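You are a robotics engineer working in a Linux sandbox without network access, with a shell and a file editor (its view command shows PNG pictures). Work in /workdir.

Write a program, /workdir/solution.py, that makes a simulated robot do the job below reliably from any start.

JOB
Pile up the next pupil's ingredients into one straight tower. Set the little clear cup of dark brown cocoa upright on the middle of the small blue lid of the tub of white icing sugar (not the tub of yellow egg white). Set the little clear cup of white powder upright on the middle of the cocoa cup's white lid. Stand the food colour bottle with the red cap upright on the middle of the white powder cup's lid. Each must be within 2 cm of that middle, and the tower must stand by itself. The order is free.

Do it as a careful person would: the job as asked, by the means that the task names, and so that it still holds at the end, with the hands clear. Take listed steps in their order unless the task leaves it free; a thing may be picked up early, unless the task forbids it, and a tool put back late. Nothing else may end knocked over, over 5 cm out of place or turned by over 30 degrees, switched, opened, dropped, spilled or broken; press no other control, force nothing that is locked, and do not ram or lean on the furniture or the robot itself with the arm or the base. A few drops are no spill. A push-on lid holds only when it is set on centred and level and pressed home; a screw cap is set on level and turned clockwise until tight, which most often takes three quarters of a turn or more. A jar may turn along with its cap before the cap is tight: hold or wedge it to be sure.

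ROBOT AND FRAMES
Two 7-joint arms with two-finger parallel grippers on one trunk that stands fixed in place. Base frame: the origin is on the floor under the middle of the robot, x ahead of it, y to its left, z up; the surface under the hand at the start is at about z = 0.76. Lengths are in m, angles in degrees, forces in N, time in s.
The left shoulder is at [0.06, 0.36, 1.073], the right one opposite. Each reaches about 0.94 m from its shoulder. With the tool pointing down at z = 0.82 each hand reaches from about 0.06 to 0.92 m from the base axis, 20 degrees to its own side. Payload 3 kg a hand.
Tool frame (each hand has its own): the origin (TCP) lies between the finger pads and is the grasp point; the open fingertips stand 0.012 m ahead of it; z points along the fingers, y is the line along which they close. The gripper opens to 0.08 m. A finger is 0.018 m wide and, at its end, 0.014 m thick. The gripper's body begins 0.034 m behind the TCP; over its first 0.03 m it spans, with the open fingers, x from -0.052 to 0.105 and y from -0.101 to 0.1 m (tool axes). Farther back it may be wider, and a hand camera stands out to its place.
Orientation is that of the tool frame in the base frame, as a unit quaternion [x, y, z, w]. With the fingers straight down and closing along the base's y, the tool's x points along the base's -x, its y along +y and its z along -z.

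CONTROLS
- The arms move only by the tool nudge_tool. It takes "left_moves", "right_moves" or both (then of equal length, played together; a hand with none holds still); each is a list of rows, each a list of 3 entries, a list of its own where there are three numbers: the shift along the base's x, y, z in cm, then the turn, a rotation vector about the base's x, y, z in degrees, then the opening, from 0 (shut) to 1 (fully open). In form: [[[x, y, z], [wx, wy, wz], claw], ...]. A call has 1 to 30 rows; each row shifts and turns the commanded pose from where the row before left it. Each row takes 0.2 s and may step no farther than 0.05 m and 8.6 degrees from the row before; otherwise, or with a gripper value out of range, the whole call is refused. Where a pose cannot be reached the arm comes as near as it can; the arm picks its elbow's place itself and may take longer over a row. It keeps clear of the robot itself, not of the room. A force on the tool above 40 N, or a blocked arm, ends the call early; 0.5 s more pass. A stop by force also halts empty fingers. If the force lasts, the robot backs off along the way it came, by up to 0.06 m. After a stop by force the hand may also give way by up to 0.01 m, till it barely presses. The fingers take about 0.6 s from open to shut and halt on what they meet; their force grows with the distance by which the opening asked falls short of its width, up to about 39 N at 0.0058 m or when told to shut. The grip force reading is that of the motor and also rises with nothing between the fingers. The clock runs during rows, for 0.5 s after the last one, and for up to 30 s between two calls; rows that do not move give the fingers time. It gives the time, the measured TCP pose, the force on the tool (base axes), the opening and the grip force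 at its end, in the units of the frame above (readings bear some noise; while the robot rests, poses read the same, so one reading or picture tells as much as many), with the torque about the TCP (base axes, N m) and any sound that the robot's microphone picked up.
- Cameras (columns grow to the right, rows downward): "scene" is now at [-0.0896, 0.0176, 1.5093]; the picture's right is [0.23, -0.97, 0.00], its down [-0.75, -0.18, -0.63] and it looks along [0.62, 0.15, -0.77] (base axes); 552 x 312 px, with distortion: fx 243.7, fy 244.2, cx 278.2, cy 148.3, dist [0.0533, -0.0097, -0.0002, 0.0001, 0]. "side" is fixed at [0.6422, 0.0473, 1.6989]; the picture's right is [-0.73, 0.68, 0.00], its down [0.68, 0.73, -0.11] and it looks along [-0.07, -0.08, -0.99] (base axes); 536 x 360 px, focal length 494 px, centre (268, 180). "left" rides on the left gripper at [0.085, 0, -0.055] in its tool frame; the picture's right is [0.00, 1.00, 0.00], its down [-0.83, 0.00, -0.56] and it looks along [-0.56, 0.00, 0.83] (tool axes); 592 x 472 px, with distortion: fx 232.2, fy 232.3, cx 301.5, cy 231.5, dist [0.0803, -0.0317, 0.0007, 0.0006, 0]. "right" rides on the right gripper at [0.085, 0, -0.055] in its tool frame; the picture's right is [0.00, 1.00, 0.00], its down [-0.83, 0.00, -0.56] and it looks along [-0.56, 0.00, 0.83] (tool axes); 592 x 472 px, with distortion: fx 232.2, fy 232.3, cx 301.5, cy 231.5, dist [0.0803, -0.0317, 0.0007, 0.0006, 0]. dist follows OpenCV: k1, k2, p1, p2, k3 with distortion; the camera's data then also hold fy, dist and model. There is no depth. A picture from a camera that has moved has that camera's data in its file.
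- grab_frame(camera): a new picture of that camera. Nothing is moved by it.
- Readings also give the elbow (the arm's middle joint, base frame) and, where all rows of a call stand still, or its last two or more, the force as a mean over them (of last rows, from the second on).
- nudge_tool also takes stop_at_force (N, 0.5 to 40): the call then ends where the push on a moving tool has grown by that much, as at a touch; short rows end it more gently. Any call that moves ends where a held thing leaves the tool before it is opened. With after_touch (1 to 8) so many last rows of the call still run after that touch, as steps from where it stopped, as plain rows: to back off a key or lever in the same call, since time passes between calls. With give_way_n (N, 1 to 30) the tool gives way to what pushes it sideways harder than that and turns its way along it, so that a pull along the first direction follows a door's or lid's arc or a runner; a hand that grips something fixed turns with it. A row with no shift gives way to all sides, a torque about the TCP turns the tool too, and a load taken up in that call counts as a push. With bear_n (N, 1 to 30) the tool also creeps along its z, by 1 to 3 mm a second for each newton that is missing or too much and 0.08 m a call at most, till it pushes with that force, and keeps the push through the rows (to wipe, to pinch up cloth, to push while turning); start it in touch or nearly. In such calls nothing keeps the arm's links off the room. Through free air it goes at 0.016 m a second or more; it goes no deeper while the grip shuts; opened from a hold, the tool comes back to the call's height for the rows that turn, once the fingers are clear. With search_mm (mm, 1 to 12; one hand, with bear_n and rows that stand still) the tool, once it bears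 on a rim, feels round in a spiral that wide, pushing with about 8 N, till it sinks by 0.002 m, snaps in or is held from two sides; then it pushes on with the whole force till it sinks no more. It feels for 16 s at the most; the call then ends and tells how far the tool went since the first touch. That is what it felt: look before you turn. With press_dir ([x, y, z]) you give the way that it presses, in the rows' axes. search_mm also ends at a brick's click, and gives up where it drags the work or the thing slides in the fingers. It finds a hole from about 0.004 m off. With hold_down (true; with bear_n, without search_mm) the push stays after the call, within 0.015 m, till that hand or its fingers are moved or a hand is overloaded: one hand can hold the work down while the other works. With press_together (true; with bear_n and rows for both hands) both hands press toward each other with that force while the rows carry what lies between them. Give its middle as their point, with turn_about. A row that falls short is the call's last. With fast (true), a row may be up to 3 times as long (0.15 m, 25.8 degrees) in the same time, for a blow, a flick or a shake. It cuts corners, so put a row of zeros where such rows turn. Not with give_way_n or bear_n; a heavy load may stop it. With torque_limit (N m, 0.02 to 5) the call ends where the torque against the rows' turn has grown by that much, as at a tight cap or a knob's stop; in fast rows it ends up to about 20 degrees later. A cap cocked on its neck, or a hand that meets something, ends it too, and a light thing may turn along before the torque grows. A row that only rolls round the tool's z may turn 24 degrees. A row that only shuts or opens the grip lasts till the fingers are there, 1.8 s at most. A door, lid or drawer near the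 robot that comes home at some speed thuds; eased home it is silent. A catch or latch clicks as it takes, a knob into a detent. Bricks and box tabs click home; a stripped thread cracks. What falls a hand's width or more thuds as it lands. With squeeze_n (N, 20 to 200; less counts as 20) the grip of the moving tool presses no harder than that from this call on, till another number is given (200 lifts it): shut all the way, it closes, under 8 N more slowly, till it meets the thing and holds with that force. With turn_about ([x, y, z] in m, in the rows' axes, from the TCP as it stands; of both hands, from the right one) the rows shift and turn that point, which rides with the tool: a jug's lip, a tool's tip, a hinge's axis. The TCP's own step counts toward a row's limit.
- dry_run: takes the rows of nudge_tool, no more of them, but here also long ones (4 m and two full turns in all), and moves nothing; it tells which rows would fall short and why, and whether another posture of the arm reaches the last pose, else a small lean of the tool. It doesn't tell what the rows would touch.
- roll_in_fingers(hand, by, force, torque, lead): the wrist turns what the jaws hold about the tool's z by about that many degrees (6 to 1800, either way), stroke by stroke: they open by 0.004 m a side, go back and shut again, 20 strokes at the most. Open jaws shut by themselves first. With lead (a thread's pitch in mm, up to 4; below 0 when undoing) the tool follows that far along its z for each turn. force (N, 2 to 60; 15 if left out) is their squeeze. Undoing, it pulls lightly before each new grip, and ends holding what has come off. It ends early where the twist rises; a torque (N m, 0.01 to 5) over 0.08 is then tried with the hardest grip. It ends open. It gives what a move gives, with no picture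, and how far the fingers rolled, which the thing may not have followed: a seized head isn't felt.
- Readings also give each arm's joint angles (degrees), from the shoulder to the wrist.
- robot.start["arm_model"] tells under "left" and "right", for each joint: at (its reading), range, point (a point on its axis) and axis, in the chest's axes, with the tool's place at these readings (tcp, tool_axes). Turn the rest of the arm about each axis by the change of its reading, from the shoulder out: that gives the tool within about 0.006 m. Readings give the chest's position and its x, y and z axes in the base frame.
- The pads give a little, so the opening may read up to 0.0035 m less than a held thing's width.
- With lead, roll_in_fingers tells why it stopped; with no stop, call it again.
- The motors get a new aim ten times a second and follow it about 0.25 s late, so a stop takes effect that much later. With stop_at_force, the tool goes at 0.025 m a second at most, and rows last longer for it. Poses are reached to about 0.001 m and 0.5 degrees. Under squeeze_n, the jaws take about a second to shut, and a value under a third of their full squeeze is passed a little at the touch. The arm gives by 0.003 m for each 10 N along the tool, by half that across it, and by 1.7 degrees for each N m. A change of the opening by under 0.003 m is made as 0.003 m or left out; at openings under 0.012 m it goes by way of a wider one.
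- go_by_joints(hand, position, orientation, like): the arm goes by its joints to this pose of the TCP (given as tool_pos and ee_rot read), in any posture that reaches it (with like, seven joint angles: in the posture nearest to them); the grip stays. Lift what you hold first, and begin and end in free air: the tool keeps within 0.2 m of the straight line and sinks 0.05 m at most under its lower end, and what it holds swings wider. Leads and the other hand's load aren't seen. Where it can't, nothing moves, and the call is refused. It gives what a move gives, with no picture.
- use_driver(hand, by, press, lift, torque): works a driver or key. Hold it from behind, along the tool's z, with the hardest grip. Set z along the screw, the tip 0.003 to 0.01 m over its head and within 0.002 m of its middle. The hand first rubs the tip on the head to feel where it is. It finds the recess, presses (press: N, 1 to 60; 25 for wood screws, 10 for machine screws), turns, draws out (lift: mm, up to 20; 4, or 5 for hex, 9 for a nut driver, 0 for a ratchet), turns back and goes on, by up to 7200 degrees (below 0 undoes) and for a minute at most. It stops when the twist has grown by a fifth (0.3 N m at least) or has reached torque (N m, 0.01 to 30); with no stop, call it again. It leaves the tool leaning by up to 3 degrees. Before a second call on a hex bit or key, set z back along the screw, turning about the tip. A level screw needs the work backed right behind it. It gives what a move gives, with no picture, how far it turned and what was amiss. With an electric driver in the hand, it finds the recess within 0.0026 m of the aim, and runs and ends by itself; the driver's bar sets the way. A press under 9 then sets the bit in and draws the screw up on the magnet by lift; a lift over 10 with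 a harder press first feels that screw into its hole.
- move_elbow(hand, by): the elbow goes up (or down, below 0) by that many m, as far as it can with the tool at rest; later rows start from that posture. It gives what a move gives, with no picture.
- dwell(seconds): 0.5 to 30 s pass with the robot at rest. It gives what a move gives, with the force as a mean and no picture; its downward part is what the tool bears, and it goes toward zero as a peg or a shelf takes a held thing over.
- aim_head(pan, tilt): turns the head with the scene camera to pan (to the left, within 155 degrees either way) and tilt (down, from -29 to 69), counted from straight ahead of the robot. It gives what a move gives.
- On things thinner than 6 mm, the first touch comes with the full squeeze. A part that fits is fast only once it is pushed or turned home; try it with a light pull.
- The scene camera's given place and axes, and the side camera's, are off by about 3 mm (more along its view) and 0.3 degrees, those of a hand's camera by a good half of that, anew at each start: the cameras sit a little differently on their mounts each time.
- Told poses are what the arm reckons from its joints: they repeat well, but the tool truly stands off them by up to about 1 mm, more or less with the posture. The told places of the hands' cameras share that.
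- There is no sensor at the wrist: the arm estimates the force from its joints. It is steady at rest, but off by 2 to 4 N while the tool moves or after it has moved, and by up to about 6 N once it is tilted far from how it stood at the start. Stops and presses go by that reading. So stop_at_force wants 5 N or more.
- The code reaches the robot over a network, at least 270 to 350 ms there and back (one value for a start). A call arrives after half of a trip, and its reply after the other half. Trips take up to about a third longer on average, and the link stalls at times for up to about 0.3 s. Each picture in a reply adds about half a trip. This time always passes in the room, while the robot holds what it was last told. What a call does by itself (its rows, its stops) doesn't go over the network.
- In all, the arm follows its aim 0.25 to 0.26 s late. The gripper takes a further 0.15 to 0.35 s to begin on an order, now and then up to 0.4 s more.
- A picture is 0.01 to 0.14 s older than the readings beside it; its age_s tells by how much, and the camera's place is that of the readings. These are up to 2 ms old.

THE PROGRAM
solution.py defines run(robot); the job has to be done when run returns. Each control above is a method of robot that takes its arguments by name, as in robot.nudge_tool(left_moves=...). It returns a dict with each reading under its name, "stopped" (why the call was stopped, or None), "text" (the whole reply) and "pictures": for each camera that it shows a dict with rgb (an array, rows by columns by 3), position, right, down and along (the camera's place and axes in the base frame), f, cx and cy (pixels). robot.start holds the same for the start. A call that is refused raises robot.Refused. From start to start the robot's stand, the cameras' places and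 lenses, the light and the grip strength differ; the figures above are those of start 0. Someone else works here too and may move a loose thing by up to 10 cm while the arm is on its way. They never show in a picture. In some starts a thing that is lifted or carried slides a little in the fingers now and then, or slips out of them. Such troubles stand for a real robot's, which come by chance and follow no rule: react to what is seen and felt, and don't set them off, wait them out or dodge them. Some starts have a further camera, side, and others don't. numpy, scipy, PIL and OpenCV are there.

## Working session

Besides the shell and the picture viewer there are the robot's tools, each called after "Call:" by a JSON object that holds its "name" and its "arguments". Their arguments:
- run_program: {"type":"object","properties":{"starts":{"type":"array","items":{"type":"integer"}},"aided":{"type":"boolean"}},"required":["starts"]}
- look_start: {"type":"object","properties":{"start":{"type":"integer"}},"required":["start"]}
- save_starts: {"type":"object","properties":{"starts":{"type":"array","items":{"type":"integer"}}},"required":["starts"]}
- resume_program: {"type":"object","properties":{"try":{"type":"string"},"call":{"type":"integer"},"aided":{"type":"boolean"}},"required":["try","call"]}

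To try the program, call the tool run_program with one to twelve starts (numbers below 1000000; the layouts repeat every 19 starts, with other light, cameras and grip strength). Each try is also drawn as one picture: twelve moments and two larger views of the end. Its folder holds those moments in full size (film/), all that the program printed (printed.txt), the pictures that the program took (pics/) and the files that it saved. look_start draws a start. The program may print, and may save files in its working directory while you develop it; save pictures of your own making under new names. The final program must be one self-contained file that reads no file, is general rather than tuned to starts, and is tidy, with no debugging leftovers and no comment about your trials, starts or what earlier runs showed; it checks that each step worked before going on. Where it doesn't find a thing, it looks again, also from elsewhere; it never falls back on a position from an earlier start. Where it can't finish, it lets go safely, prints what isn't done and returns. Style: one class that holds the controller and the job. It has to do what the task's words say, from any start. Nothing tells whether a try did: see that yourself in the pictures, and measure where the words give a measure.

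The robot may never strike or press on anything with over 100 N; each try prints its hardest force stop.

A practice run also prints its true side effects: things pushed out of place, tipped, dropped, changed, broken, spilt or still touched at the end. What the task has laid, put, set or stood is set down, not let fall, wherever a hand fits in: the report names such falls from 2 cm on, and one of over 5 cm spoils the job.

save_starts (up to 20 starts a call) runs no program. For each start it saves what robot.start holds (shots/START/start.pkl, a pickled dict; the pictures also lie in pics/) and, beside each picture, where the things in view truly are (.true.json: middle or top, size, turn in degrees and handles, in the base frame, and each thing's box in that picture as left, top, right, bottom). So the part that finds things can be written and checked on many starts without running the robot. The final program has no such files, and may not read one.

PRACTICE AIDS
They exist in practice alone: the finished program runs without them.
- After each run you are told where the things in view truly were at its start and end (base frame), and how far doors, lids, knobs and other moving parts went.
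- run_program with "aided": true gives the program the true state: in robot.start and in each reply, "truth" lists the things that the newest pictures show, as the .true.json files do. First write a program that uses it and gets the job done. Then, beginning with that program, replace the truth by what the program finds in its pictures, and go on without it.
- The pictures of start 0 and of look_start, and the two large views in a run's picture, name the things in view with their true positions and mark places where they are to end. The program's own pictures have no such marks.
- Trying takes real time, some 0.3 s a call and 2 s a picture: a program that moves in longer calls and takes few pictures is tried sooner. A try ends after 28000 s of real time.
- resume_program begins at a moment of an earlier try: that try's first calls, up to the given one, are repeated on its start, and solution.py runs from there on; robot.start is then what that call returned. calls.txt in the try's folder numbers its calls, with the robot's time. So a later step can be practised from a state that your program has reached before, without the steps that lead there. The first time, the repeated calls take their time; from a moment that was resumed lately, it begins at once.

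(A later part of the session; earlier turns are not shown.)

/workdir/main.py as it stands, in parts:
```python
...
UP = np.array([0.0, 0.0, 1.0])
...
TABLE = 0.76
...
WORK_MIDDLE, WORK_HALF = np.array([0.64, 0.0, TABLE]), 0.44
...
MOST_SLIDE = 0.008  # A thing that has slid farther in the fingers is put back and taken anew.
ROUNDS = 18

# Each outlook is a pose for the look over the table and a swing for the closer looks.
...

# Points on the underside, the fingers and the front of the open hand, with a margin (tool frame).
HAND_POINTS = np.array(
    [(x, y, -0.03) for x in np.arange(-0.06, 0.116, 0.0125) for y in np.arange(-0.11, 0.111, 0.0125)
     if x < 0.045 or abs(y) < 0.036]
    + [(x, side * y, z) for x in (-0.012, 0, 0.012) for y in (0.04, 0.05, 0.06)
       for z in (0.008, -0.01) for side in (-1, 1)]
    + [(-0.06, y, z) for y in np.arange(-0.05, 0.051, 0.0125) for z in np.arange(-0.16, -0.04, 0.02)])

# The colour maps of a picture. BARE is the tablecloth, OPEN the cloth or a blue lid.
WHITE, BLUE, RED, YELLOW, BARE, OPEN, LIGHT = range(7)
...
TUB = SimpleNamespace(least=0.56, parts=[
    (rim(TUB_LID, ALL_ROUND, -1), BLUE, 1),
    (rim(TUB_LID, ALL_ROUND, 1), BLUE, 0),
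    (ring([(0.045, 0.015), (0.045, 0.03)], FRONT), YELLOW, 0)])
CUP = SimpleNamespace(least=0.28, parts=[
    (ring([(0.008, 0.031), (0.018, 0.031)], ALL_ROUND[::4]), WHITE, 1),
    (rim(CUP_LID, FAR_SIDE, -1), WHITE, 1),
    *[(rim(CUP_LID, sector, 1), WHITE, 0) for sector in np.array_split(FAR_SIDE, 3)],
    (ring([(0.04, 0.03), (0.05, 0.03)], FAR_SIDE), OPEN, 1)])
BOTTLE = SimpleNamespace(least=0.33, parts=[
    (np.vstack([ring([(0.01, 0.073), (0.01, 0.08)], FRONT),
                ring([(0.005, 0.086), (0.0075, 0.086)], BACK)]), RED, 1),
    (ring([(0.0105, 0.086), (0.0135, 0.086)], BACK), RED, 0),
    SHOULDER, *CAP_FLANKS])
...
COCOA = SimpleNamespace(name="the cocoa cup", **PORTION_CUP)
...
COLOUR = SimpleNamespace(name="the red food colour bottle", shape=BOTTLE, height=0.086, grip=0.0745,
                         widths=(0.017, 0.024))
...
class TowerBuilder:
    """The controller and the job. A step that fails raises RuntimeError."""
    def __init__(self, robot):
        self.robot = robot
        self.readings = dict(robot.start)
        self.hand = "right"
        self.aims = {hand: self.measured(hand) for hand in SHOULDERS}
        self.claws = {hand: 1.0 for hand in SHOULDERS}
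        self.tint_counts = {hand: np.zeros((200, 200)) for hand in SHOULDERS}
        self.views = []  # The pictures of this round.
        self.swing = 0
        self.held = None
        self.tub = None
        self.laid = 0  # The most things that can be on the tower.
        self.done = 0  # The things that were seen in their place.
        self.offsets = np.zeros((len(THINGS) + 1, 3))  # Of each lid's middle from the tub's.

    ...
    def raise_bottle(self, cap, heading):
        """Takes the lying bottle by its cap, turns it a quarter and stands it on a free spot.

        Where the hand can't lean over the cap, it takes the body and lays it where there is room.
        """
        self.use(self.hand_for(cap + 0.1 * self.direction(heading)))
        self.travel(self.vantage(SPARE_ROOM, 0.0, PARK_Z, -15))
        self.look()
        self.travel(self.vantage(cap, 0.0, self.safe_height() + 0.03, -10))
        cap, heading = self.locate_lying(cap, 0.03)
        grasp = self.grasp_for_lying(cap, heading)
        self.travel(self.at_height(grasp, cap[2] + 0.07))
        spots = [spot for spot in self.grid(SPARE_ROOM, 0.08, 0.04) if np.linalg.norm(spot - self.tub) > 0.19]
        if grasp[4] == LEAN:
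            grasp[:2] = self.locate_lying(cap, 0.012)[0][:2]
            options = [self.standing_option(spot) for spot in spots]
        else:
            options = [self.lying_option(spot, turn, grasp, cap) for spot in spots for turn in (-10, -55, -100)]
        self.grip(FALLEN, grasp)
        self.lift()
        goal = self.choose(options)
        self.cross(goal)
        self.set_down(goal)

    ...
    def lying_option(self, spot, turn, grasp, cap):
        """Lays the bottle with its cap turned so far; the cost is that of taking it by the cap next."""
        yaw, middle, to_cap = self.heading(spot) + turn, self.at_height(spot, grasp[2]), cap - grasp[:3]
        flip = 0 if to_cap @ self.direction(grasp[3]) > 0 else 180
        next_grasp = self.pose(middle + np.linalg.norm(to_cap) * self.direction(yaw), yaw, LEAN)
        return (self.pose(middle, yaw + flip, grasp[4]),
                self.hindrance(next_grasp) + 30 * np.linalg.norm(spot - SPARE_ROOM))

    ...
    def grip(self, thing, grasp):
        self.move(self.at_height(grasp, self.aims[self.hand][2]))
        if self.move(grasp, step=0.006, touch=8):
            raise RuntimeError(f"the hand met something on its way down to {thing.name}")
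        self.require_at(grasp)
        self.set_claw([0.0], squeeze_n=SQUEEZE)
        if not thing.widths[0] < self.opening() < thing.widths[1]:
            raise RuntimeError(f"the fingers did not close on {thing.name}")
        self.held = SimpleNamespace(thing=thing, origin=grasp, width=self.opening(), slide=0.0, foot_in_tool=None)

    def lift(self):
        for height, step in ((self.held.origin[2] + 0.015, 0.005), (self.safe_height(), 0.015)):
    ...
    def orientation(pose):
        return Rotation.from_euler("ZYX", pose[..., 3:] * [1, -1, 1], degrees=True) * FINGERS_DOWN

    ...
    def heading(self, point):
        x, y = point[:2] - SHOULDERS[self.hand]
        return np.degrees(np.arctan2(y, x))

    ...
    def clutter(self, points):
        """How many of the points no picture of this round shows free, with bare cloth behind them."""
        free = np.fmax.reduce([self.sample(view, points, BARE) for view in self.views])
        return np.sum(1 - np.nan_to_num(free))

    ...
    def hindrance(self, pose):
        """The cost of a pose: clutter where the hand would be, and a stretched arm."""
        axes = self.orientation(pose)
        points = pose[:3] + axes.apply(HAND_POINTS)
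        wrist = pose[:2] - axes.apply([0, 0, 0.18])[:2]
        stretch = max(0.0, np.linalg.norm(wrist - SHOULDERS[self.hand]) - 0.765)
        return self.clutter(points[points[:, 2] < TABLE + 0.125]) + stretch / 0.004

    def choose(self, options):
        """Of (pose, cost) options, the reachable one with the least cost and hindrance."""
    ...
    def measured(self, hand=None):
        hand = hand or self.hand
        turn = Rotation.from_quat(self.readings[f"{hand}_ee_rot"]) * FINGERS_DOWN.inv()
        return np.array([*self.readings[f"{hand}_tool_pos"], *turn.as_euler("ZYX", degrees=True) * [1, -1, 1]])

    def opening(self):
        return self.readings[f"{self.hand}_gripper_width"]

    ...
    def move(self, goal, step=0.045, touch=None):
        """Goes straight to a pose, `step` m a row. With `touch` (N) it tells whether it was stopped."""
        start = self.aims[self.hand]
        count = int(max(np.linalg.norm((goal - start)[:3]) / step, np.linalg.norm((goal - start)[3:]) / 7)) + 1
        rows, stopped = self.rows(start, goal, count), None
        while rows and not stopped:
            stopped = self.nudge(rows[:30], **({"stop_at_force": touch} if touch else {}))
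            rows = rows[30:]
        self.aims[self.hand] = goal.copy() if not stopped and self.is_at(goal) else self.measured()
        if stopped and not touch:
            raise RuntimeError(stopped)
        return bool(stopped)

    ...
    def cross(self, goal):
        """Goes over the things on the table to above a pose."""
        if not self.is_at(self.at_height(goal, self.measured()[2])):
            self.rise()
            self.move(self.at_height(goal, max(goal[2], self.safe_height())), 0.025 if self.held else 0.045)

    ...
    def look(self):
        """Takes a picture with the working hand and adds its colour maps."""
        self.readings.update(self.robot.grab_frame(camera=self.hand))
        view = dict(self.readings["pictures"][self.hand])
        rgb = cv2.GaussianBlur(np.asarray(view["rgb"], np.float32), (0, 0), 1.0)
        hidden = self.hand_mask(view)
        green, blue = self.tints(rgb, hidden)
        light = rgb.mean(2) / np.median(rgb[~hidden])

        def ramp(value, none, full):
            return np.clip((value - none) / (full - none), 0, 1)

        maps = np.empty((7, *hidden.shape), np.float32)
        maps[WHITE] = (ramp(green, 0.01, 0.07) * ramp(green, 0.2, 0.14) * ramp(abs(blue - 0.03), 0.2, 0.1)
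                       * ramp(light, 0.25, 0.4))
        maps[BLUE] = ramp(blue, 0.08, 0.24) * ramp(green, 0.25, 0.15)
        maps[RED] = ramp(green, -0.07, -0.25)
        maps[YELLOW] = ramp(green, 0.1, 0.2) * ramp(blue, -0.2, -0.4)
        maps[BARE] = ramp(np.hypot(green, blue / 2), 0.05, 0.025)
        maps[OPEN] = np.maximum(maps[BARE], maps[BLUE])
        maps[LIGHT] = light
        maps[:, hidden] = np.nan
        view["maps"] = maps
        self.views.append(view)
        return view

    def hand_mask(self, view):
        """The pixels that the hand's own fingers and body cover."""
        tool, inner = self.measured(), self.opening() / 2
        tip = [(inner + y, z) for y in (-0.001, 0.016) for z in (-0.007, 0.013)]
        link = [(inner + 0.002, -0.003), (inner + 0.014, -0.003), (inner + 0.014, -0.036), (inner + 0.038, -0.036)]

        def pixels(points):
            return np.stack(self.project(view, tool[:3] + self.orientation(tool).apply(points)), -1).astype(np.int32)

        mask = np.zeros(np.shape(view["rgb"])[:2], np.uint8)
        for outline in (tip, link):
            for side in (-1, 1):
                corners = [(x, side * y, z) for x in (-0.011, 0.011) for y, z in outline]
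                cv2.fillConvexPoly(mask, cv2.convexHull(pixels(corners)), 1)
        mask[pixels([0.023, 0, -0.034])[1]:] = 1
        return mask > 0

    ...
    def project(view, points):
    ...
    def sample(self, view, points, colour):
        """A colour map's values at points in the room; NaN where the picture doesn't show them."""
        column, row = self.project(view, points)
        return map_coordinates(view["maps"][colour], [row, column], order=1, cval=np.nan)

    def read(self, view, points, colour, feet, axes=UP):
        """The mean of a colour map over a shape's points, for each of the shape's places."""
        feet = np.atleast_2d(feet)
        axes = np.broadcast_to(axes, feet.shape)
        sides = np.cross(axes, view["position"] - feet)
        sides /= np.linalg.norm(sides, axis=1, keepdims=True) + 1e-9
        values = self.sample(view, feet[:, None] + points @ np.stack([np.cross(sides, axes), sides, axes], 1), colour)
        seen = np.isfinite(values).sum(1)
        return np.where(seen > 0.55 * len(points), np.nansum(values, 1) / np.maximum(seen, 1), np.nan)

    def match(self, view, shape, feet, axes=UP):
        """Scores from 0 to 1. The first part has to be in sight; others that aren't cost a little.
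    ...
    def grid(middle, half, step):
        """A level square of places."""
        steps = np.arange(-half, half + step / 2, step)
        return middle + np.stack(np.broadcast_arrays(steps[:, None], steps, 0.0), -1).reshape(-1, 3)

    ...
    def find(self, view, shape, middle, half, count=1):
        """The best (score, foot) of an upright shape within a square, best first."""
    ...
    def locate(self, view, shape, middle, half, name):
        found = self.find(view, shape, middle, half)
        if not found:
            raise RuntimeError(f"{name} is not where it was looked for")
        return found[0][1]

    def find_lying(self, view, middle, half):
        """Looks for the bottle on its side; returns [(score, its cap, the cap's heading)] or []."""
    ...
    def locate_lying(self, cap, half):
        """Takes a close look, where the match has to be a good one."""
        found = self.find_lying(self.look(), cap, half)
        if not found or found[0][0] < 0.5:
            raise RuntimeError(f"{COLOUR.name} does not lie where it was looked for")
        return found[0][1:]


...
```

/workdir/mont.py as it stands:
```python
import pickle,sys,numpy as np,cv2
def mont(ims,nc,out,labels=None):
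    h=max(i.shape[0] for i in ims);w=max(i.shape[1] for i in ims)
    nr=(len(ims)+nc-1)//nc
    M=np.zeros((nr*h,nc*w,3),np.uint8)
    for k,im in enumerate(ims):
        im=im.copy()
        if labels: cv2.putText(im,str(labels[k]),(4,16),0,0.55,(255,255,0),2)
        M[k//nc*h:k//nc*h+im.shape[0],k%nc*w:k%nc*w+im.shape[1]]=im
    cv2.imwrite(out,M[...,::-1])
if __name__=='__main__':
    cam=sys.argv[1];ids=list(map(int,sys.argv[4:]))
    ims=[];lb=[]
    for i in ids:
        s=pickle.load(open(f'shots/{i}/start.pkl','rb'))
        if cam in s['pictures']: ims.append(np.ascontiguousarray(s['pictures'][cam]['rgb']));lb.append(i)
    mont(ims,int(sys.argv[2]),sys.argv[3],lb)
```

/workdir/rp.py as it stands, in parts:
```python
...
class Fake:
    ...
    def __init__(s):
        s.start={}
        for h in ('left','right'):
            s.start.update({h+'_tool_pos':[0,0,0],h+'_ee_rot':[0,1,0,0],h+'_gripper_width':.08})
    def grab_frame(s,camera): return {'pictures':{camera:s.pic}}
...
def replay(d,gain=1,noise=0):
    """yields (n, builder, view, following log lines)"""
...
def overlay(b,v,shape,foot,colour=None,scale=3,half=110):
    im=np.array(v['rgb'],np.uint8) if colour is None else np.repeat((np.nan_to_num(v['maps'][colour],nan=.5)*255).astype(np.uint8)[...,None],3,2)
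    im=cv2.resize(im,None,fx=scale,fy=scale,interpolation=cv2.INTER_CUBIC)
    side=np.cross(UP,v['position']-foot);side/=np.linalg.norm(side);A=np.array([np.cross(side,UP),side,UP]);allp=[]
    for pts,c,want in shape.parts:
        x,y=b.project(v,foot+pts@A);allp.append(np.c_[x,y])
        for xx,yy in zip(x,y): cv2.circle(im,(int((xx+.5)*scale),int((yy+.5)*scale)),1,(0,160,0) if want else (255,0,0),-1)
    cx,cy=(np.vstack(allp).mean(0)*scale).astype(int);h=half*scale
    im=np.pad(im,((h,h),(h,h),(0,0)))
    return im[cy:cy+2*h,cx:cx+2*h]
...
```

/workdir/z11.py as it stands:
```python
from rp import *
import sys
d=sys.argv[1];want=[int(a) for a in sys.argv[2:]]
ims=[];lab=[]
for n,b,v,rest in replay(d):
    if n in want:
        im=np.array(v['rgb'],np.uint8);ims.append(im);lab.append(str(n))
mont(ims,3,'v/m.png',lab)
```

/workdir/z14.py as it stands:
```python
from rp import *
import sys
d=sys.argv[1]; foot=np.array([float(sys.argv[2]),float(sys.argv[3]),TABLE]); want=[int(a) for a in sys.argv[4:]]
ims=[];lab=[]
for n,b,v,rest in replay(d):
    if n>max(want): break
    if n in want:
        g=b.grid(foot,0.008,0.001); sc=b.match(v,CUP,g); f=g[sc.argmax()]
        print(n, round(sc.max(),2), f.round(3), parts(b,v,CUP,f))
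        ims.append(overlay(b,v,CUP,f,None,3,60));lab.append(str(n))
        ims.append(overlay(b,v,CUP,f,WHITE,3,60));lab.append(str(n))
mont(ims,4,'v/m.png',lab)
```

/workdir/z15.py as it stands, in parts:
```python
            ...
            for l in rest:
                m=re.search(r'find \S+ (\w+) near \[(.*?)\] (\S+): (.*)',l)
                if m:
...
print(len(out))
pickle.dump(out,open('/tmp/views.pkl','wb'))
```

```bash
cd /workdir; cat > z16.py <<'E'
from rp import *
import pickle,sys,collections,importlib
V=pickle.load(open('/tmp/views.pkl','rb'))
SH=dict(TUB=TUB,CUP=CUP,BOTTLE=BOTTLE)
known=collections.defaultdict(list);tubs=collections.defaultdict(list)
for d,n,h,pose,w,v,tc,q in V:
    for name,mid,half,hits in q:
        if name=='CUP' and mid[2]<0.77: known[d]+=[p for s,p in hits]
        if name=='TUB': tubs[d]+=[p for s,p in hits]
def ramp(value, none, full): return np.clip((value - none) / (full - none), 0, 1)
def variant(k,v):
    m=v['maps'];L=np.nan_to_num(m[LIGHT])
    if k==0: return m[WHITE]
    size,lo,hi={1:(15,0.5,0.7),2:(15,0.6,0.8),3:(25,0.5,0.7),4:(9,0.6,0.8)}[k]
    return m[WHITE]*ramp(L/(cv2.dilate(L,np.ones((size,size)))+1e-6),lo,hi)
K=[0,1,2,3,4]
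res=collections.defaultdict(lambda:collections.defaultdict(list))
b=TowerBuilder(Fake())
for i,(d,n,h,pose,w,p,tc,q) in enumerate(V):
    special=d.endswith(('025_start202','025_start206'))
    if not special and i%3: continue
    if special and n>30: continue
    b.robot.pic=p;b.hand=h;b.views=[];b.tint_counts[h]=tc.astype(float)
    b.readings.update({h+'_tool_pos':pose[:3],h+'_ee_rot':b.orientation(pose).as_quat(),h+'_gripper_width':w})
    v=b.look();W={k:variant(k,v).copy() for k in K}
    for k in K:
        v['maps'][WHITE]=W[k]
        for name,mid,half,hits in q:
            if name=='TUB': continue
            if name=='LYING':
                r=b.find_lying(v,mid,0.006); res[('LYING',pose[2]>1.01)][k].append(r[0][0] if r else 0); continue
            sh=SH[name]
            if name=='CUP' and half==0.02 and not hits: hits=[(0,mid)]
            if name=='CUP' and half==0.44 and special and n>6:
                c={'202':[0.768,0.102,0.76],'206':[0.835,0.147,0.76]}[d[-3:]]
                hits=[x for x in hits if x[1][1]<0]+[(0,np.array(c))]
            for s,f in hits:
                if half==0.44 and name=='CUP' and not any(np.linalg.norm(f-x)<0.02 for x in known[d]): continue
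                g=b.grid(f,0.004,0.001);sc=b.match(v,sh,g)
                res[(name,half,'hard' if special and f[1]>0.09 and f[0]>0.75 else '')][k].append(sc.max())
            if name=='CUP' and half==0.44:
                least=CUP.least;CUP.least=0
                c=b.find(v,CUP,mid,half,count=5);CUP.least=least
                def tower(f):
                    for t in tubs[d]:
                        for H in (0.089,0.119):
                            lid,top=f+0.03*UP,t+H*UP;s=v['position']-lid
                            if np.linalg.norm(lid+s*(top-lid)[2]/s[2]-top)<0.04: return True
                fs=[s for s,f in c if not any(np.linalg.norm(f-x)<0.03 for x in known[d]) and not tower(f)]
                res[('FALSE',)][k].append(max(fs,default=0))
for key in sorted(res,key=str):
    print(key,len(res[key][0]))
    for k in K: print('   ',k,np.percentile(res[key][k],[0,5,25,50,95,100]).round(2))
E
time python z16.py
```

```text
('BOTTLE', 0.012, '') 9
    0 [0.82 0.84 0.9  0.92 0.96 0.98]
    1 [0.82 0.84 0.9  0.92 0.96 0.98]
    2 [0.82 0.84 0.87 0.92 0.96 0.98]
    3 [0.82 0.84 0.9  0.92 0.96 0.98]
    4 [0.82 0.84 0.9  0.92 0.96 0.98]
('BOTTLE', 0.024, '') 12
    0 [0.67 0.68 0.77 0.79 0.83 0.84]
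    1 [0.67 0.68 0.77 0.79 0.83 0.84]
    2 [0.67 0.68 0.77 0.79 0.83 0.84]
    3 [0.67 0.68 0.77 0.79 0.83 0.84]
    4 [0.67 0.68 0.77 0.79 0.83 0.84]
('BOTTLE', 0.044, '') 5
    0 [0.89 0.9  0.96 0.96 0.98 0.98]
    1 [0.89 0.9  0.96 0.96 0.98 0.98]
    2 [0.81 0.84 0.92 0.95 0.98 0.98]
    3 [0.89 0.9  0.96 0.96 0.98 0.98]
    4 [0.86 0.88 0.96 0.96 0.98 0.98]
('BOTTLE', 0.44, '') 18
    0 [0.   0.   0.   0.   0.72 0.77]
    1 [0.   0.   0.   0.   0.72 0.77]
    2 [0.   0.   0.   0.   0.72 0.77]
    3 [0.   0.   0.   0.   0.72 0.77]
    4 [0.   0.   0.   0.   0.72 0.77]
('CUP', 0.012, '') 24
    0 [0.88 0.89 0.91 0.93 0.97 0.97]
    1 [0.88 0.89 0.91 0.93 0.97 0.97]
    2 [0.88 0.88 0.91 0.92 0.97 0.97]
    3 [0.88 0.89 0.91 0.93 0.97 0.97]
    4 [0.88 0.88 0.91 0.93 0.97 0.97]
('CUP', 0.012, 'hard') 3
    0 [0.42 0.47 0.68 0.94 0.97 0.97]
    1 [0.6  0.63 0.77 0.94 0.97 0.97]
    2 [0.61 0.64 0.76 0.92 0.97 0.97]
    3 [0.6  0.64 0.77 0.93 0.97 0.97]
    4 [0.57 0.61 0.75 0.93 0.97 0.97]
('CUP', 0.02, '') 35
    0 [0.4  0.5  0.57 0.6  0.67 0.68]
    1 [0.51 0.57 0.6  0.64 0.7  0.7 ]
    2 [0.53 0.57 0.6  0.64 0.69 0.7 ]
    3 [0.51 0.57 0.6  0.64 0.7  0.7 ]
    4 [0.53 0.57 0.6  0.64 0.69 0.7 ]
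('CUP', 0.02, 'hard') 12
    0 [0.01 0.06 0.11 0.16 0.42 0.55]
    1 [0.01 0.22 0.41 0.43 0.64 0.67]
    2 [0.01 0.22 0.41 0.45 0.64 0.67]
    3 [0.01 0.22 0.41 0.43 0.64 0.66]
    4 [0.01 0.22 0.41 0.45 0.65 0.67]
('CUP', 0.024, '') 25
    0 [0.68 0.78 0.82 0.83 0.86 0.86]
    1 [0.68 0.78 0.82 0.83 0.86 0.86]
    2 [0.69 0.78 0.82 0.83 0.86 0.86]
    3 [0.68 0.78 0.82 0.83 0.86 0.86]
    4 [0.68 0.78 0.82 0.83 0.86 0.86]
('CUP', 0.024, 'hard') 3
    0 [0.77 0.77 0.78 0.78 0.79 0.8 ]
    1 [0.77 0.77 0.78 0.78 0.79 0.8 ]
    2 [0.77 0.77 0.77 0.78 0.79 0.8 ]
    3 [0.77 0.77 0.78 0.78 0.79 0.8 ]
    4 [0.77 0.77 0.77 0.78 0.79 0.8 ]
('CUP', 0.036, '') 9
    0 [0.91 0.93 0.98 0.98 1.   1.  ]
    1 [0.91 0.93 0.98 0.98 1.   1.  ]
    2 [0.92 0.93 0.98 0.98 1.   1.  ]
    3 [0.91 0.93 0.98 0.98 1.   1.  ]
    4 [0.91 0.93 0.98 0.98 1.   1.  ]
('CUP', 0.044, '') 42
    0 [0.75 0.92 0.97 0.97 0.99 0.99]
    1 [0.75 0.92 0.97 0.97 0.99 0.99]
    2 [0.75 0.94 0.97 0.97 0.99 0.99]
    3 [0.75 0.92 0.97 0.97 0.99 0.99]
    4 [0.75 0.93 0.97 0.97 0.99 0.99]
('CUP', 0.44, '') 58
    0 [0.   0.5  0.53 0.57 0.83 0.89]
    1 [0.   0.5  0.53 0.57 0.83 0.89]
    2 [0.   0.51 0.54 0.57 0.83 0.89]
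    3 [0.   0.5  0.53 0.57 0.83 0.89]
    4 [0.   0.51 0.53 0.57 0.83 0.89]
('CUP', 0.44, 'hard') 17
    0 [0.22 0.23 0.27 0.38 0.46 0.57]
    1 [0.33 0.42 0.46 0.52 0.59 0.6 ]
    2 [0.35 0.42 0.5  0.53 0.61 0.62]
    3 [0.33 0.42 0.46 0.52 0.6  0.6 ]
    4 [0.35 0.42 0.49 0.52 0.61 0.62]
('FALSE',) 42
    0 [0.04 0.12 0.15 0.18 0.25 0.34]
    1 [0.04 0.11 0.15 0.17 0.25 0.34]
    2 [0.02 0.1  0.14 0.16 0.26 0.34]
    3 [0.04 0.11 0.15 0.16 0.25 0.34]
    4 [0.03 0.1  0.15 0.16 0.25 0.34]
('LYING', np.False_) 58
    0 [0.   0.   0.67 0.85 0.95 0.99]
    1 [0.   0.   0.67 0.85 0.95 0.99]
    2 [0.   0.   0.67 0.84 0.94 0.99]
    3 [0.   0.   0.67 0.84 0.95 0.99]
    4 [0.   0.   0.67 0.85 0.95 0.99]
real	2m8.275s
user	1m50.618s
sys	0m2.586s
```

```bash
cd /workdir; python - <<'E'
s=open('main.py').read()
old='''        maps[WHITE] = (ramp(green, 0.01, 0.07) * ramp(green, 0.2, 0.14) * ramp(abs(blue - 0.03), 0.2, 0.1)
                       * ramp(light, 0.25, 0.4))
'''
new='''        maps[WHITE] = (ramp(green, 0.01, 0.07) * ramp(green, 0.2, 0.14) * ramp(abs(blue - 0.03), 0.2, 0.1)
                       * ramp(light, 0.25, 0.4) * ramp(light / brightest_near, 0.5, 0.7))
'''
assert old in s
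s=s.replace(old,new)
s=s.replace('''        light = rgb.mean(2) / np.median(rgb[~hidden])
''','''        light = rgb.mean(2) / np.median(rgb[~hidden])
        brightest_near = cv2.dilate(light, np.ones((15, 15))) + 1e-6
''')
open('main.py','w').write(s)
E
cat > z17.py <<'E'
from rp import *
import pickle,collections
V=pickle.load(open('/tmp/views.pkl','rb'))
known=collections.defaultdict(list);tubs=collections.defaultdict(list)
for d,n,h,pose,w,v,tc,q in V:
    for name,mid,half,hits in q:
        if name=='CUP' and mid[2]<0.77 and half<0.1: known[d]+=[p for s,p in hits]
        if name=='TUB': tubs[d]+=[p for s,p in hits]
b=TowerBuilder(Fake());F=[]
for i,(d,n,h,pose,w,p,tc,q) in enumerate(V):
    if not any(x[0]=='TUB' and x[2]==0.44 for x in q): continue
    b.robot.pic=p;b.hand=h;b.views=[];b.tint_counts[h]=tc.astype(float)
    b.readings.update({h+'_tool_pos':pose[:3],h+'_ee_rot':b.orientation(pose).as_quat(),h+'_gripper_width':w})
    v=b.look();CUP.least=0.2
    def tower(f):
        for t in tubs[d]:
            for H in (0.089,0.119):
                lid,top=f+0.03*UP,t+H*UP;s=v['position']-lid
                if np.linalg.norm(lid+s*(top-lid)[2]/s[2]-top)<0.04: return True
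    for s,f in b.find(v,CUP,WORK_MIDDLE,WORK_HALF,count=5):
        if not any(np.linalg.norm(f-x)<0.03 for x in known[d]) and not tower(f):
            F.append((s,d[5:],n,f,overlay(b,v,CUP,f,None,3,50)))
F.sort(key=lambda x:-x[0])
for x in F[:24]: print(round(x[0],2),x[1],x[2],x[3].round(3))
mont([x[4] for x in F[:12]],4,'v/m.png',[f"{x[0]:.2f}" for x in F[:12]])
E
time python z17.py
```

```text
0.61 025_start202 44 [0.766 0.101 0.76 ]
0.6 025_start202 18 [0.765 0.101 0.76 ]
0.59 025_start202 30 [0.766 0.102 0.76 ]
0.58 025_start202 15 [0.766 0.101 0.76 ]
0.58 025_start202 47 [0.766 0.101 0.76 ]
0.56 025_start202 33 [0.765 0.1   0.76 ]
0.52 025_start202 21 [0.766 0.101 0.76 ]
0.52 025_start202 50 [0.766 0.1   0.76 ]
0.52 025_start202 36 [0.766 0.101 0.76 ]
0.51 025_start202 7 [0.766 0.101 0.76 ]
0.5 025_start202 24 [0.766 0.102 0.76 ]
0.48 025_start202 53 [0.765 0.102 0.76 ]
0.48 025_start202 39 [0.765 0.101 0.76 ]
0.48 025_start202 10 [0.766 0.102 0.76 ]
0.47 025_start202 41 [0.766 0.1   0.76 ]
0.46 025_start202 12 [0.767 0.101 0.76 ]
0.44 025_start202 26 [0.767 0.101 0.76 ]
0.34 020_start203 29 [0.914 0.156 0.76 ]
0.33 024_start208 17 [ 0.454 -0.262  0.76 ]
0.33 023_start203 19 [ 0.419 -0.185  0.76 ]
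0.32 023_start202 17 [ 0.456 -0.264  0.76 ]
0.29 023_start206 23 [ 0.88  -0.326  0.76 ]
0.29 023_start206 39 [ 0.88  -0.326  0.76 ]
0.29 020_start205 52 [ 0.886 -0.322  0.76 ]
real	1m39.234s
user	1m28.447s
sys	0m4.517s
```

View /workdir/v/m.png

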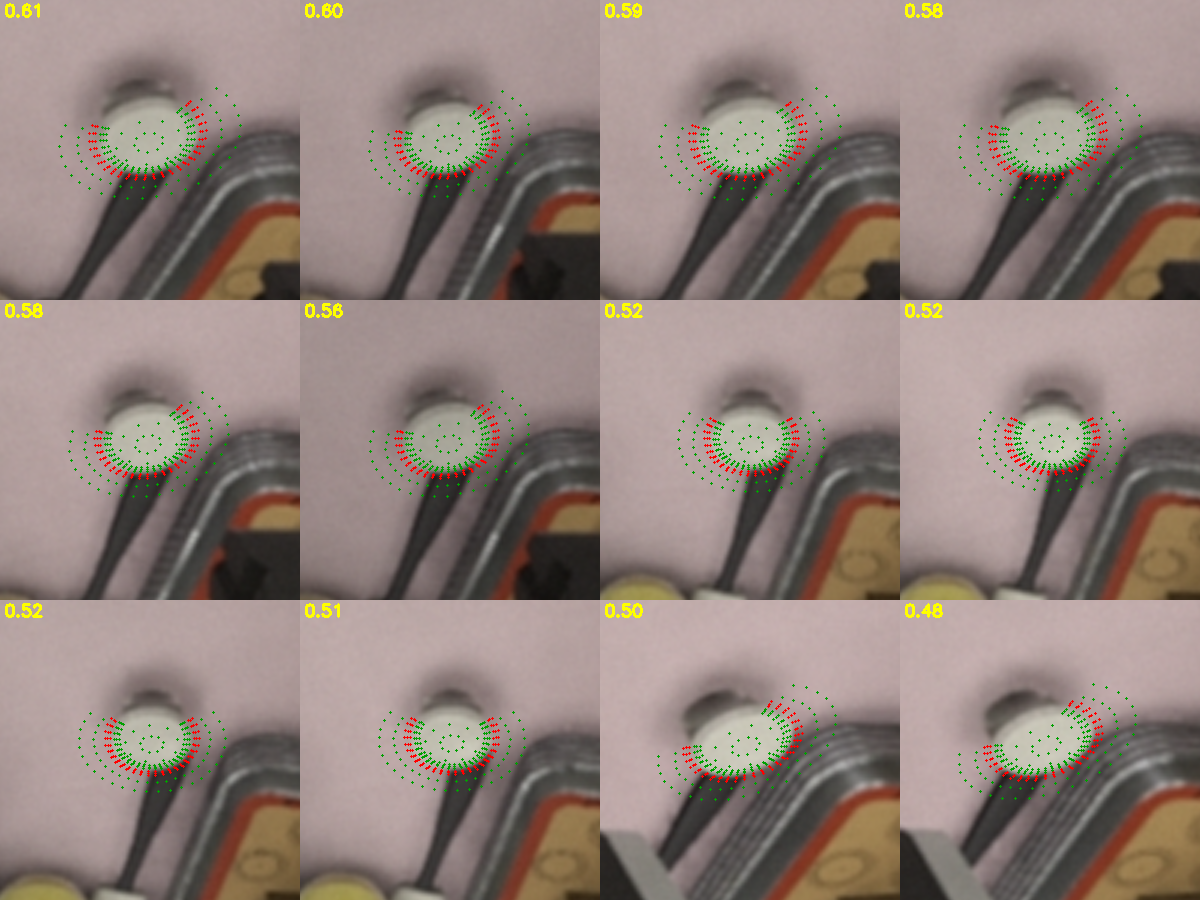

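```bash
cd /workdir; grep -E "look|choose|stopped" runs/025_start206/dev.log | cut -c1-190 | grep -A3 -E "left at" | sed -n 12,34p; python z11.py runs/025_start206 16 17 15 29 30 31
```

```text
[147.9] choose (0.03s) [  0.8327   0.146    0.7764 -60.4801  14.       0.    ]
[152.0] look (0.10s) pic 17 left at [  0.8314   0.1462   0.824  -60.3641  13.9503   0.0067]
[156.8] nudge (0.00s) left n=9 {'stop_at_force': 8} -> [  0.8327   0.1448   0.782  -60.3714  14.0486   0.0657] w 0.0802 g 0.1 F [0.9, 2.0, 1.8] stopped in row 9 (left hand): the force on the
[168.7] look (0.10s) pic 18 right at [ 0.5604 -0.081   1.071  10.2118 -0.2589 -0.322 ]
[171.6] look (0.10s) pic 19 right at [ 0.5878 -0.13    0.9007 23.7365  9.9913  0.128 ]
--
[209.9] look (0.14s) pic 29 left at [  0.796    0.1928   0.9303 -50.5009   9.5471  -0.0652]
[209.9] choose (0.06s) [ 0.8323  0.1466  0.7764 74.5536  7.      0.    ]
[217.3] look (0.13s) pic 30 left at [ 0.8324  0.1457  0.8262 74.2913  7.0369 -0.011 ]
[229.0] choose (0.01s) [ 0.65    0.1017  0.8354 -8.6436  7.      0.    ]
[232.7] look (0.13s) pic 31 left at [ 0.6504  0.1021  0.8978 -8.3814  7.0292 -0.1753]
[241.8] nudge (0.00s) left n=19 {'stop_at_force': 5} -> [ 0.6482  0.1027  0.8355 -8.8616  6.8872  0.1888] w 0.0483 g 18.8 F [1.0, 0.9, 2.6] stopped in row 12 (left hand): the force on the to
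[258.7] look (0.10s) pic 32 right at [ 0.5996 -0.0498  1.0213 14.9401  4.9893  0.1548]
[269.8] look (0.11s) pic 33 left at [  0.6737   0.0638   0.9695 -58.891   -4.964   -0.3013]
[282.4] look (0.11s) pic 34 right at [  0.7129  -0.0391   0.9308 -11.2651   9.3585  -0.2301]
[282.4] choose (0.02s) [ 0.771  -0.051   0.7764 23.4897  7.      0.    ]
[287.4] look (0.11s) pic 35 right at [ 0.7715 -0.0503  0.8265 23.476   6.7936 -0.0058]
--
[360.2] look (0.13s) pic 38 left at [  0.6912   0.0837   0.9706 -23.451   -4.9247   0.0318]
[371.5] look (0.12s) pic 39 right at [ 0.7275 -0.1334  0.9306 19.3057  9.7729 -0.0326]
[371.5] choose (0.02s) [ 0.7837 -0.1137  0.7764 18.7952  0.      0.    ]
[376.3] look (0.13s) pic 40 right at [ 0.7836 -0.1141  0.825  19.2261  0.113  -0.0191]
--
```

View /workdir/v/m.png

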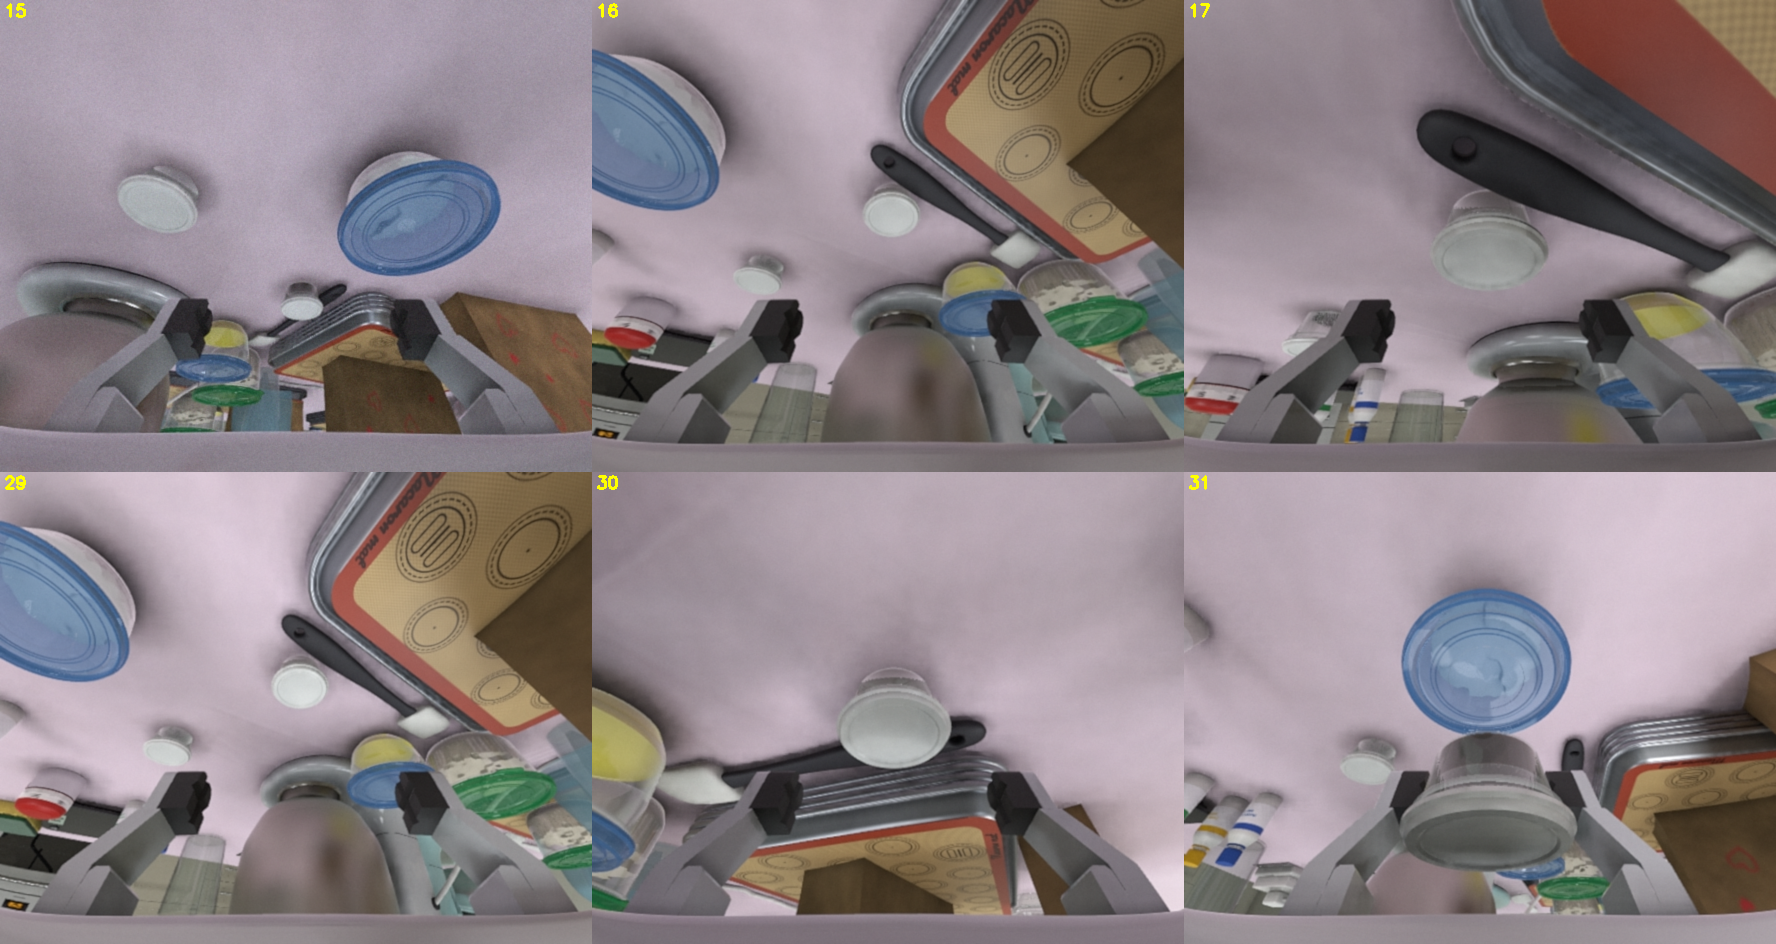

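```bash
cd /workdir; cat > z18.py <<'E'
from rp import *
import main as M
base=M.HAND_POINTS.copy()
tips=np.array([(x, side*y, 0.008) for x in (-0.012,0,0.012) for y in (0.04,0.05,0.06) for side in (-1,1)])
for d in ['runs/025_start206','runs/025_start202','runs/025_start211','runs/025_start200','runs/024_start205','runs/024_start210','runs/023_start200','runs/023_start202']:
    cnt=0
    for n,b,v,rest in replay(d):
        if any('find' in l and 'TUB' in l and '0.44' in l for l in rest): start=len(b.views)-1; b.views=b.views[-1:]
        f=[l for l in rest if 'find' in l and ' 0.024: 0.' in l]
        if f and any('choose' in l for l in rest):
            foot=np.array(re.findall(r'\[(.*?)\]',f[0])[-1].split(),float); thing=COLOUR if 'BOTTLE' in f[0] else COCOA
            s=''
            for k in (0,2,4):
                M.HAND_POINTS=np.vstack([base]+[tips]*k)
                opts=[(b.pose(foot + thing.grip * UP, b.heading(foot) + turn, tilt), abs(turn) / 15 + (tilt / 7) ** 2) for turn in range(-90, 91, 15) for tilt in (0, 7, 14, 21)]
                p=b.choose(opts); s+=f" | turn {p[3]-b.heading(foot):4.0f} tilt {p[4]:2.0f} h {b.hindrance(p):5.1f}"
            print(d[5:],n,b.hand[0],foot[:2].round(2),s); cnt+=1
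        if n>(30 if '025' in d else 18): break
E
time python z18.py
```

```text
025_start206 4 l [0.75 0.1 ]  | turn  -15 tilt  0 h  10.0 | turn  -15 tilt  0 h  10.0 | turn  -15 tilt  0 h  10.0
025_start206 16 l [0.83 0.15]  | turn  -45 tilt 14 h  37.0 | turn   90 tilt  0 h  38.3 | turn   90 tilt  0 h  38.4
025_start206 29 l [0.83 0.15]  | turn   90 tilt  7 h  37.2 | turn   90 tilt  0 h  39.0 | turn   90 tilt  0 h  39.6
025_start202 4 l [0.75 0.05]  | turn    0 tilt  0 h   6.7 | turn    0 tilt  0 h   6.7 | turn    0 tilt  0 h   6.7
025_start211 4 l [0.8 0.1]  | turn  -60 tilt 14 h   7.3 | turn   15 tilt 14 h  11.4 | turn   15 tilt 14 h  11.4
025_start211 10 l [0.72 0.15]  | turn  -75 tilt  0 h   3.3 | turn  -75 tilt  0 h   4.2 | turn  -75 tilt  0 h   5.1
025_start211 15 r [ 0.82 -0.05]  | turn    0 tilt 14 h  13.0 | turn    0 tilt 14 h  13.0 | turn    0 tilt 14 h  13.0
025_start211 20 r [ 0.82 -0.13]  | turn    0 tilt 14 h  15.7 | turn    0 tilt 14 h  15.7 | turn    0 tilt 14 h  15.7
025_start211 25 r [ 0.64 -0.12]  | turn   30 tilt  0 h   1.1 | turn   30 tilt  0 h   1.1 | turn   30 tilt  0 h   1.1
025_start200 4 l [0.8 0.1]  | turn  -60 tilt 14 h   6.0 | turn  -15 tilt  7 h  12.2 | turn  -15 tilt  7 h  12.2
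025_start200 10 l [0.73 0.04]  | turn    0 tilt  0 h   1.4 | turn    0 tilt  0 h   1.4 | turn    0 tilt  0 h   1.4
025_start200 15 r [ 0.82 -0.05]  | turn    0 tilt 14 h  17.8 | turn    0 tilt 14 h  17.8 | turn    0 tilt 14 h  17.8
025_start200 20 r [ 0.81 -0.14]  | turn    0 tilt 14 h  14.1 | turn    0 tilt 14 h  14.1 | turn    0 tilt 14 h  14.1
025_start200 25 r [ 0.65 -0.12]  | turn  -30 tilt  0 h   3.0 | turn  -30 tilt  0 h   3.0 | turn  -30 tilt  0 h   3.0
024_start205 5 l [0.75 0.1 ]  | turn  -15 tilt  0 h  10.3 | turn  -15 tilt  0 h  10.3 | turn  -15 tilt  0 h  10.3
024_start205 10 r [ 0.77 -0.05]  | turn    0 tilt 14 h  15.3 | turn    0 tilt 14 h  15.3 | turn    0 tilt 14 h  15.3
024_start210 5 l [0.7 0.1]  | turn  -15 tilt  0 h   5.6 | turn  -15 tilt  0 h   5.6 | turn  -15 tilt  0 h   5.6
024_start210 10 r [ 0.72 -0.05]  | turn   75 tilt  0 h  11.9 | turn   15 tilt 14 h  12.9 | turn   15 tilt 14 h  12.9
023_start200 5 l [0.8 0.1]  | turn  -60 tilt  7 h   8.6 | turn  -15 tilt  7 h  12.4 | turn  -15 tilt  7 h  12.4
023_start200 10 r [ 0.82 -0.05]  | turn    0 tilt 21 h  13.9 | turn    0 tilt 21 h  13.9 | turn    0 tilt 21 h  13.9
023_start202 5 l [0.75 0.05]  | turn   15 tilt  0 h   6.1 | turn   15 tilt  0 h   6.1 | turn   15 tilt  0 h   6.1
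023_start202 10 r [ 0.77 -0.1 ]  | turn    0 tilt 14 h  15.1 | turn    0 tilt 14 h  15.1 | turn    0 tilt 14 h  15.1
real	0m25.844s
user	0m22.447s
sys	0m0.594s
```

```bash
cd /workdir; python - <<'E'
s=open('main.py').read()
def rep(a,b):
    global s
    assert s.count(a)==1,(s.count(a),a)
    s=s.replace(a,b)
a=s.index('# Points on the underside');b=s.index('# The colour maps of a picture')
s=s[:a]+'''# Points on the underside, the fingers and the front of the open hand, with a margin (tool frame).
# The fingertips come lowest and count threefold.
HAND_POINTS = np.array(
    [(x, y, -0.03) for x in np.arange(-0.06, 0.116, 0.0125) for y in np.arange(-0.11, 0.111, 0.0125)
     if x < 0.045 or abs(y) < 0.036]
    + list(product((-0.012, 0, 0.012), (-0.06, -0.05, -0.04, 0.04, 0.05, 0.06), [-0.01] + 3 * [0.008]))
    + list(product([-0.06], np.arange(-0.05, 0.051, 0.0125), np.arange(-0.16, -0.04, 0.02))))

'''+s[b:]
rep('''ROUNDS = 18
''','''GOOD_MATCH = 0.45  # The least score of a thing that is looked at from close by.
ROUNDS = 18
''')
rep('''        self.swing = 0
        self.held = None
''','''        self.swing = 0
        self.bumps = []  # The grasps on the way to which the hand met something.
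        self.held = None
''')
rep('''        if self.move(grasp, step=0.006, touch=8):
''','''        if self.move(grasp, step=0.006, touch=8):
            self.bumps.append(grasp)
''')
rep('''        """The cost of a pose: clutter where the hand would be, and a stretched arm."""
''','''        """The cost of a pose: clutter where the hand would be, a stretched arm, earlier bumps."""
''')
rep('''        return self.clutter(points[points[:, 2] < TABLE + 0.125]) + stretch / 0.004
''','''        bumps = sum(np.all(abs(pose - bump)[:4] < [0.02, 0.02, 0.02, 20]) for bump in self.bumps)
        return self.clutter(points[points[:, 2] < TABLE + 0.125]) + stretch / 0.004 + 30 * bumps
''')
rep('''        found = self.find(view, shape, middle, half)
        if not found:
''','''        found = self.find(view, shape, middle, half)
        if not found or found[0][0] < GOOD_MATCH:
''')
rep('''        """Takes a close look, where the match has to be a good one."""
        found = self.find_lying(self.look(), cap, half)
        if not found or found[0][0] < 0.5:
''','''        found = self.find_lying(self.look(), cap, half)
        if not found or found[0][0] < GOOD_MATCH:
''')
# long lines
rep('''            options = [self.lying_option(spot, turn, grasp, cap) for spot in spots for turn in (-10, -55, -100)]
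''','''            options = [self.lying_option(*way, grasp, cap) for way in product(spots, (-10, -55, -100))]
''')
rep('''        self.held = SimpleNamespace(thing=thing, origin=grasp, width=self.opening(), slide=0.0, foot_in_tool=None)
''','''        self.held = SimpleNamespace(thing=thing, origin=grasp, width=self.opening(), slide=0.0,
                                    foot_in_tool=None)
''')
rep('''        return np.array([*self.readings[f"{hand}_tool_pos"], *turn.as_euler("ZYX", degrees=True) * [1, -1, 1]])
''','''        return np.append(self.readings[f"{hand}_tool_pos"], turn.as_euler("ZYX", degrees=True) * [1, -1, 1])
''')
rep('''        count = int(max(np.linalg.norm((goal - start)[:3]) / step, np.linalg.norm((goal - start)[3:]) / 7)) + 1
        rows, stopped = self.rows(start, goal, count), None
''','''        shift, turn = np.linalg.norm((goal - start).reshape(2, 3), axis=1)
        rows, stopped = self.rows(start, goal, int(max(shift / step, turn / 7)) + 1), None
''')
rep('''        link = [(inner + 0.002, -0.003), (inner + 0.014, -0.003), (inner + 0.014, -0.036), (inner + 0.038, -0.036)]
''','''        link = [(inner + y, z) for y, z in ((0.002, -0.003), (0.014, -0.003), (0.014, -0.036), (0.038, -0.036))]
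''')
rep('''            return np.stack(self.project(view, tool[:3] + self.orientation(tool).apply(points)), -1).astype(np.int32)
''','''            in_room = tool[:3] + self.orientation(tool).apply(points)
            return np.stack(self.project(view, in_room), -1).astype(np.int32)
''')
rep('''        values = self.sample(view, feet[:, None] + points @ np.stack([np.cross(sides, axes), sides, axes], 1), colour)
''','''        frames = np.stack([np.cross(sides, axes), sides, axes], 1)
        values = self.sample(view, feet[:, None] + points @ frames, colour)
''')
rep('''        link = [(inner + y, z) for y, z in ((0.002, -0.003), (0.014, -0.003), (0.014, -0.036), (0.038, -0.036))]
''','''        link = [(0.002, -0.003), (0.014, -0.003), (0.014, -0.036), (0.038, -0.036)]
''')
rep('''        tip = [(inner + y, z) for y in (-0.001, 0.016) for z in (-0.007, 0.013)]
''','''        tip = [(-0.001, -0.007), (-0.001, 0.013), (0.016, -0.007), (0.016, 0.013)]
''')
rep('''                corners = [(x, side * y, z) for x in (-0.011, 0.011) for y, z in outline]
''','''                corners = [(x, side * (inner + y), z) for x in (-0.011, 0.011) for y, z in outline]
''')
open('main.py','w').write(s)
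E
awk 'length>110{print FILENAME": "FNR": "length}' main.py; cat main.py hook.py exp10.py > solution.py; python -c "
import solution as s; print(s.HAND_POINTS.shape)"; python z14.py runs/025_start202 0.768 0.102 7 9 10 14 15 17
```

```text
(324, 3)
7 0.5 [0.766 0.101 0.76 ] [1.0, 0.89, 0.79, 0.89, 0.81, 0.91]
9 0.42 [0.766 0.102 0.76 ] [1.0, 0.94, 0.87, 0.89, 0.94, 0.56]
10 0.47 [0.766 0.102 0.76 ] [1.0, 0.94, 0.9, 0.92, 0.81, 0.7]
14 0.42 [0.766 0.102 0.76 ] [1.0, 0.94, 0.87, 0.86, 0.92, 0.57]
15 0.58 [0.765 0.101 0.76 ] [1.0, 0.94, 0.8, 0.93, 0.88, 0.86]
17 0.63 [0.768 0.101 0.76 ] [1.0, 0.86, 0.87, 0.88, 0.96, 0.92]
```

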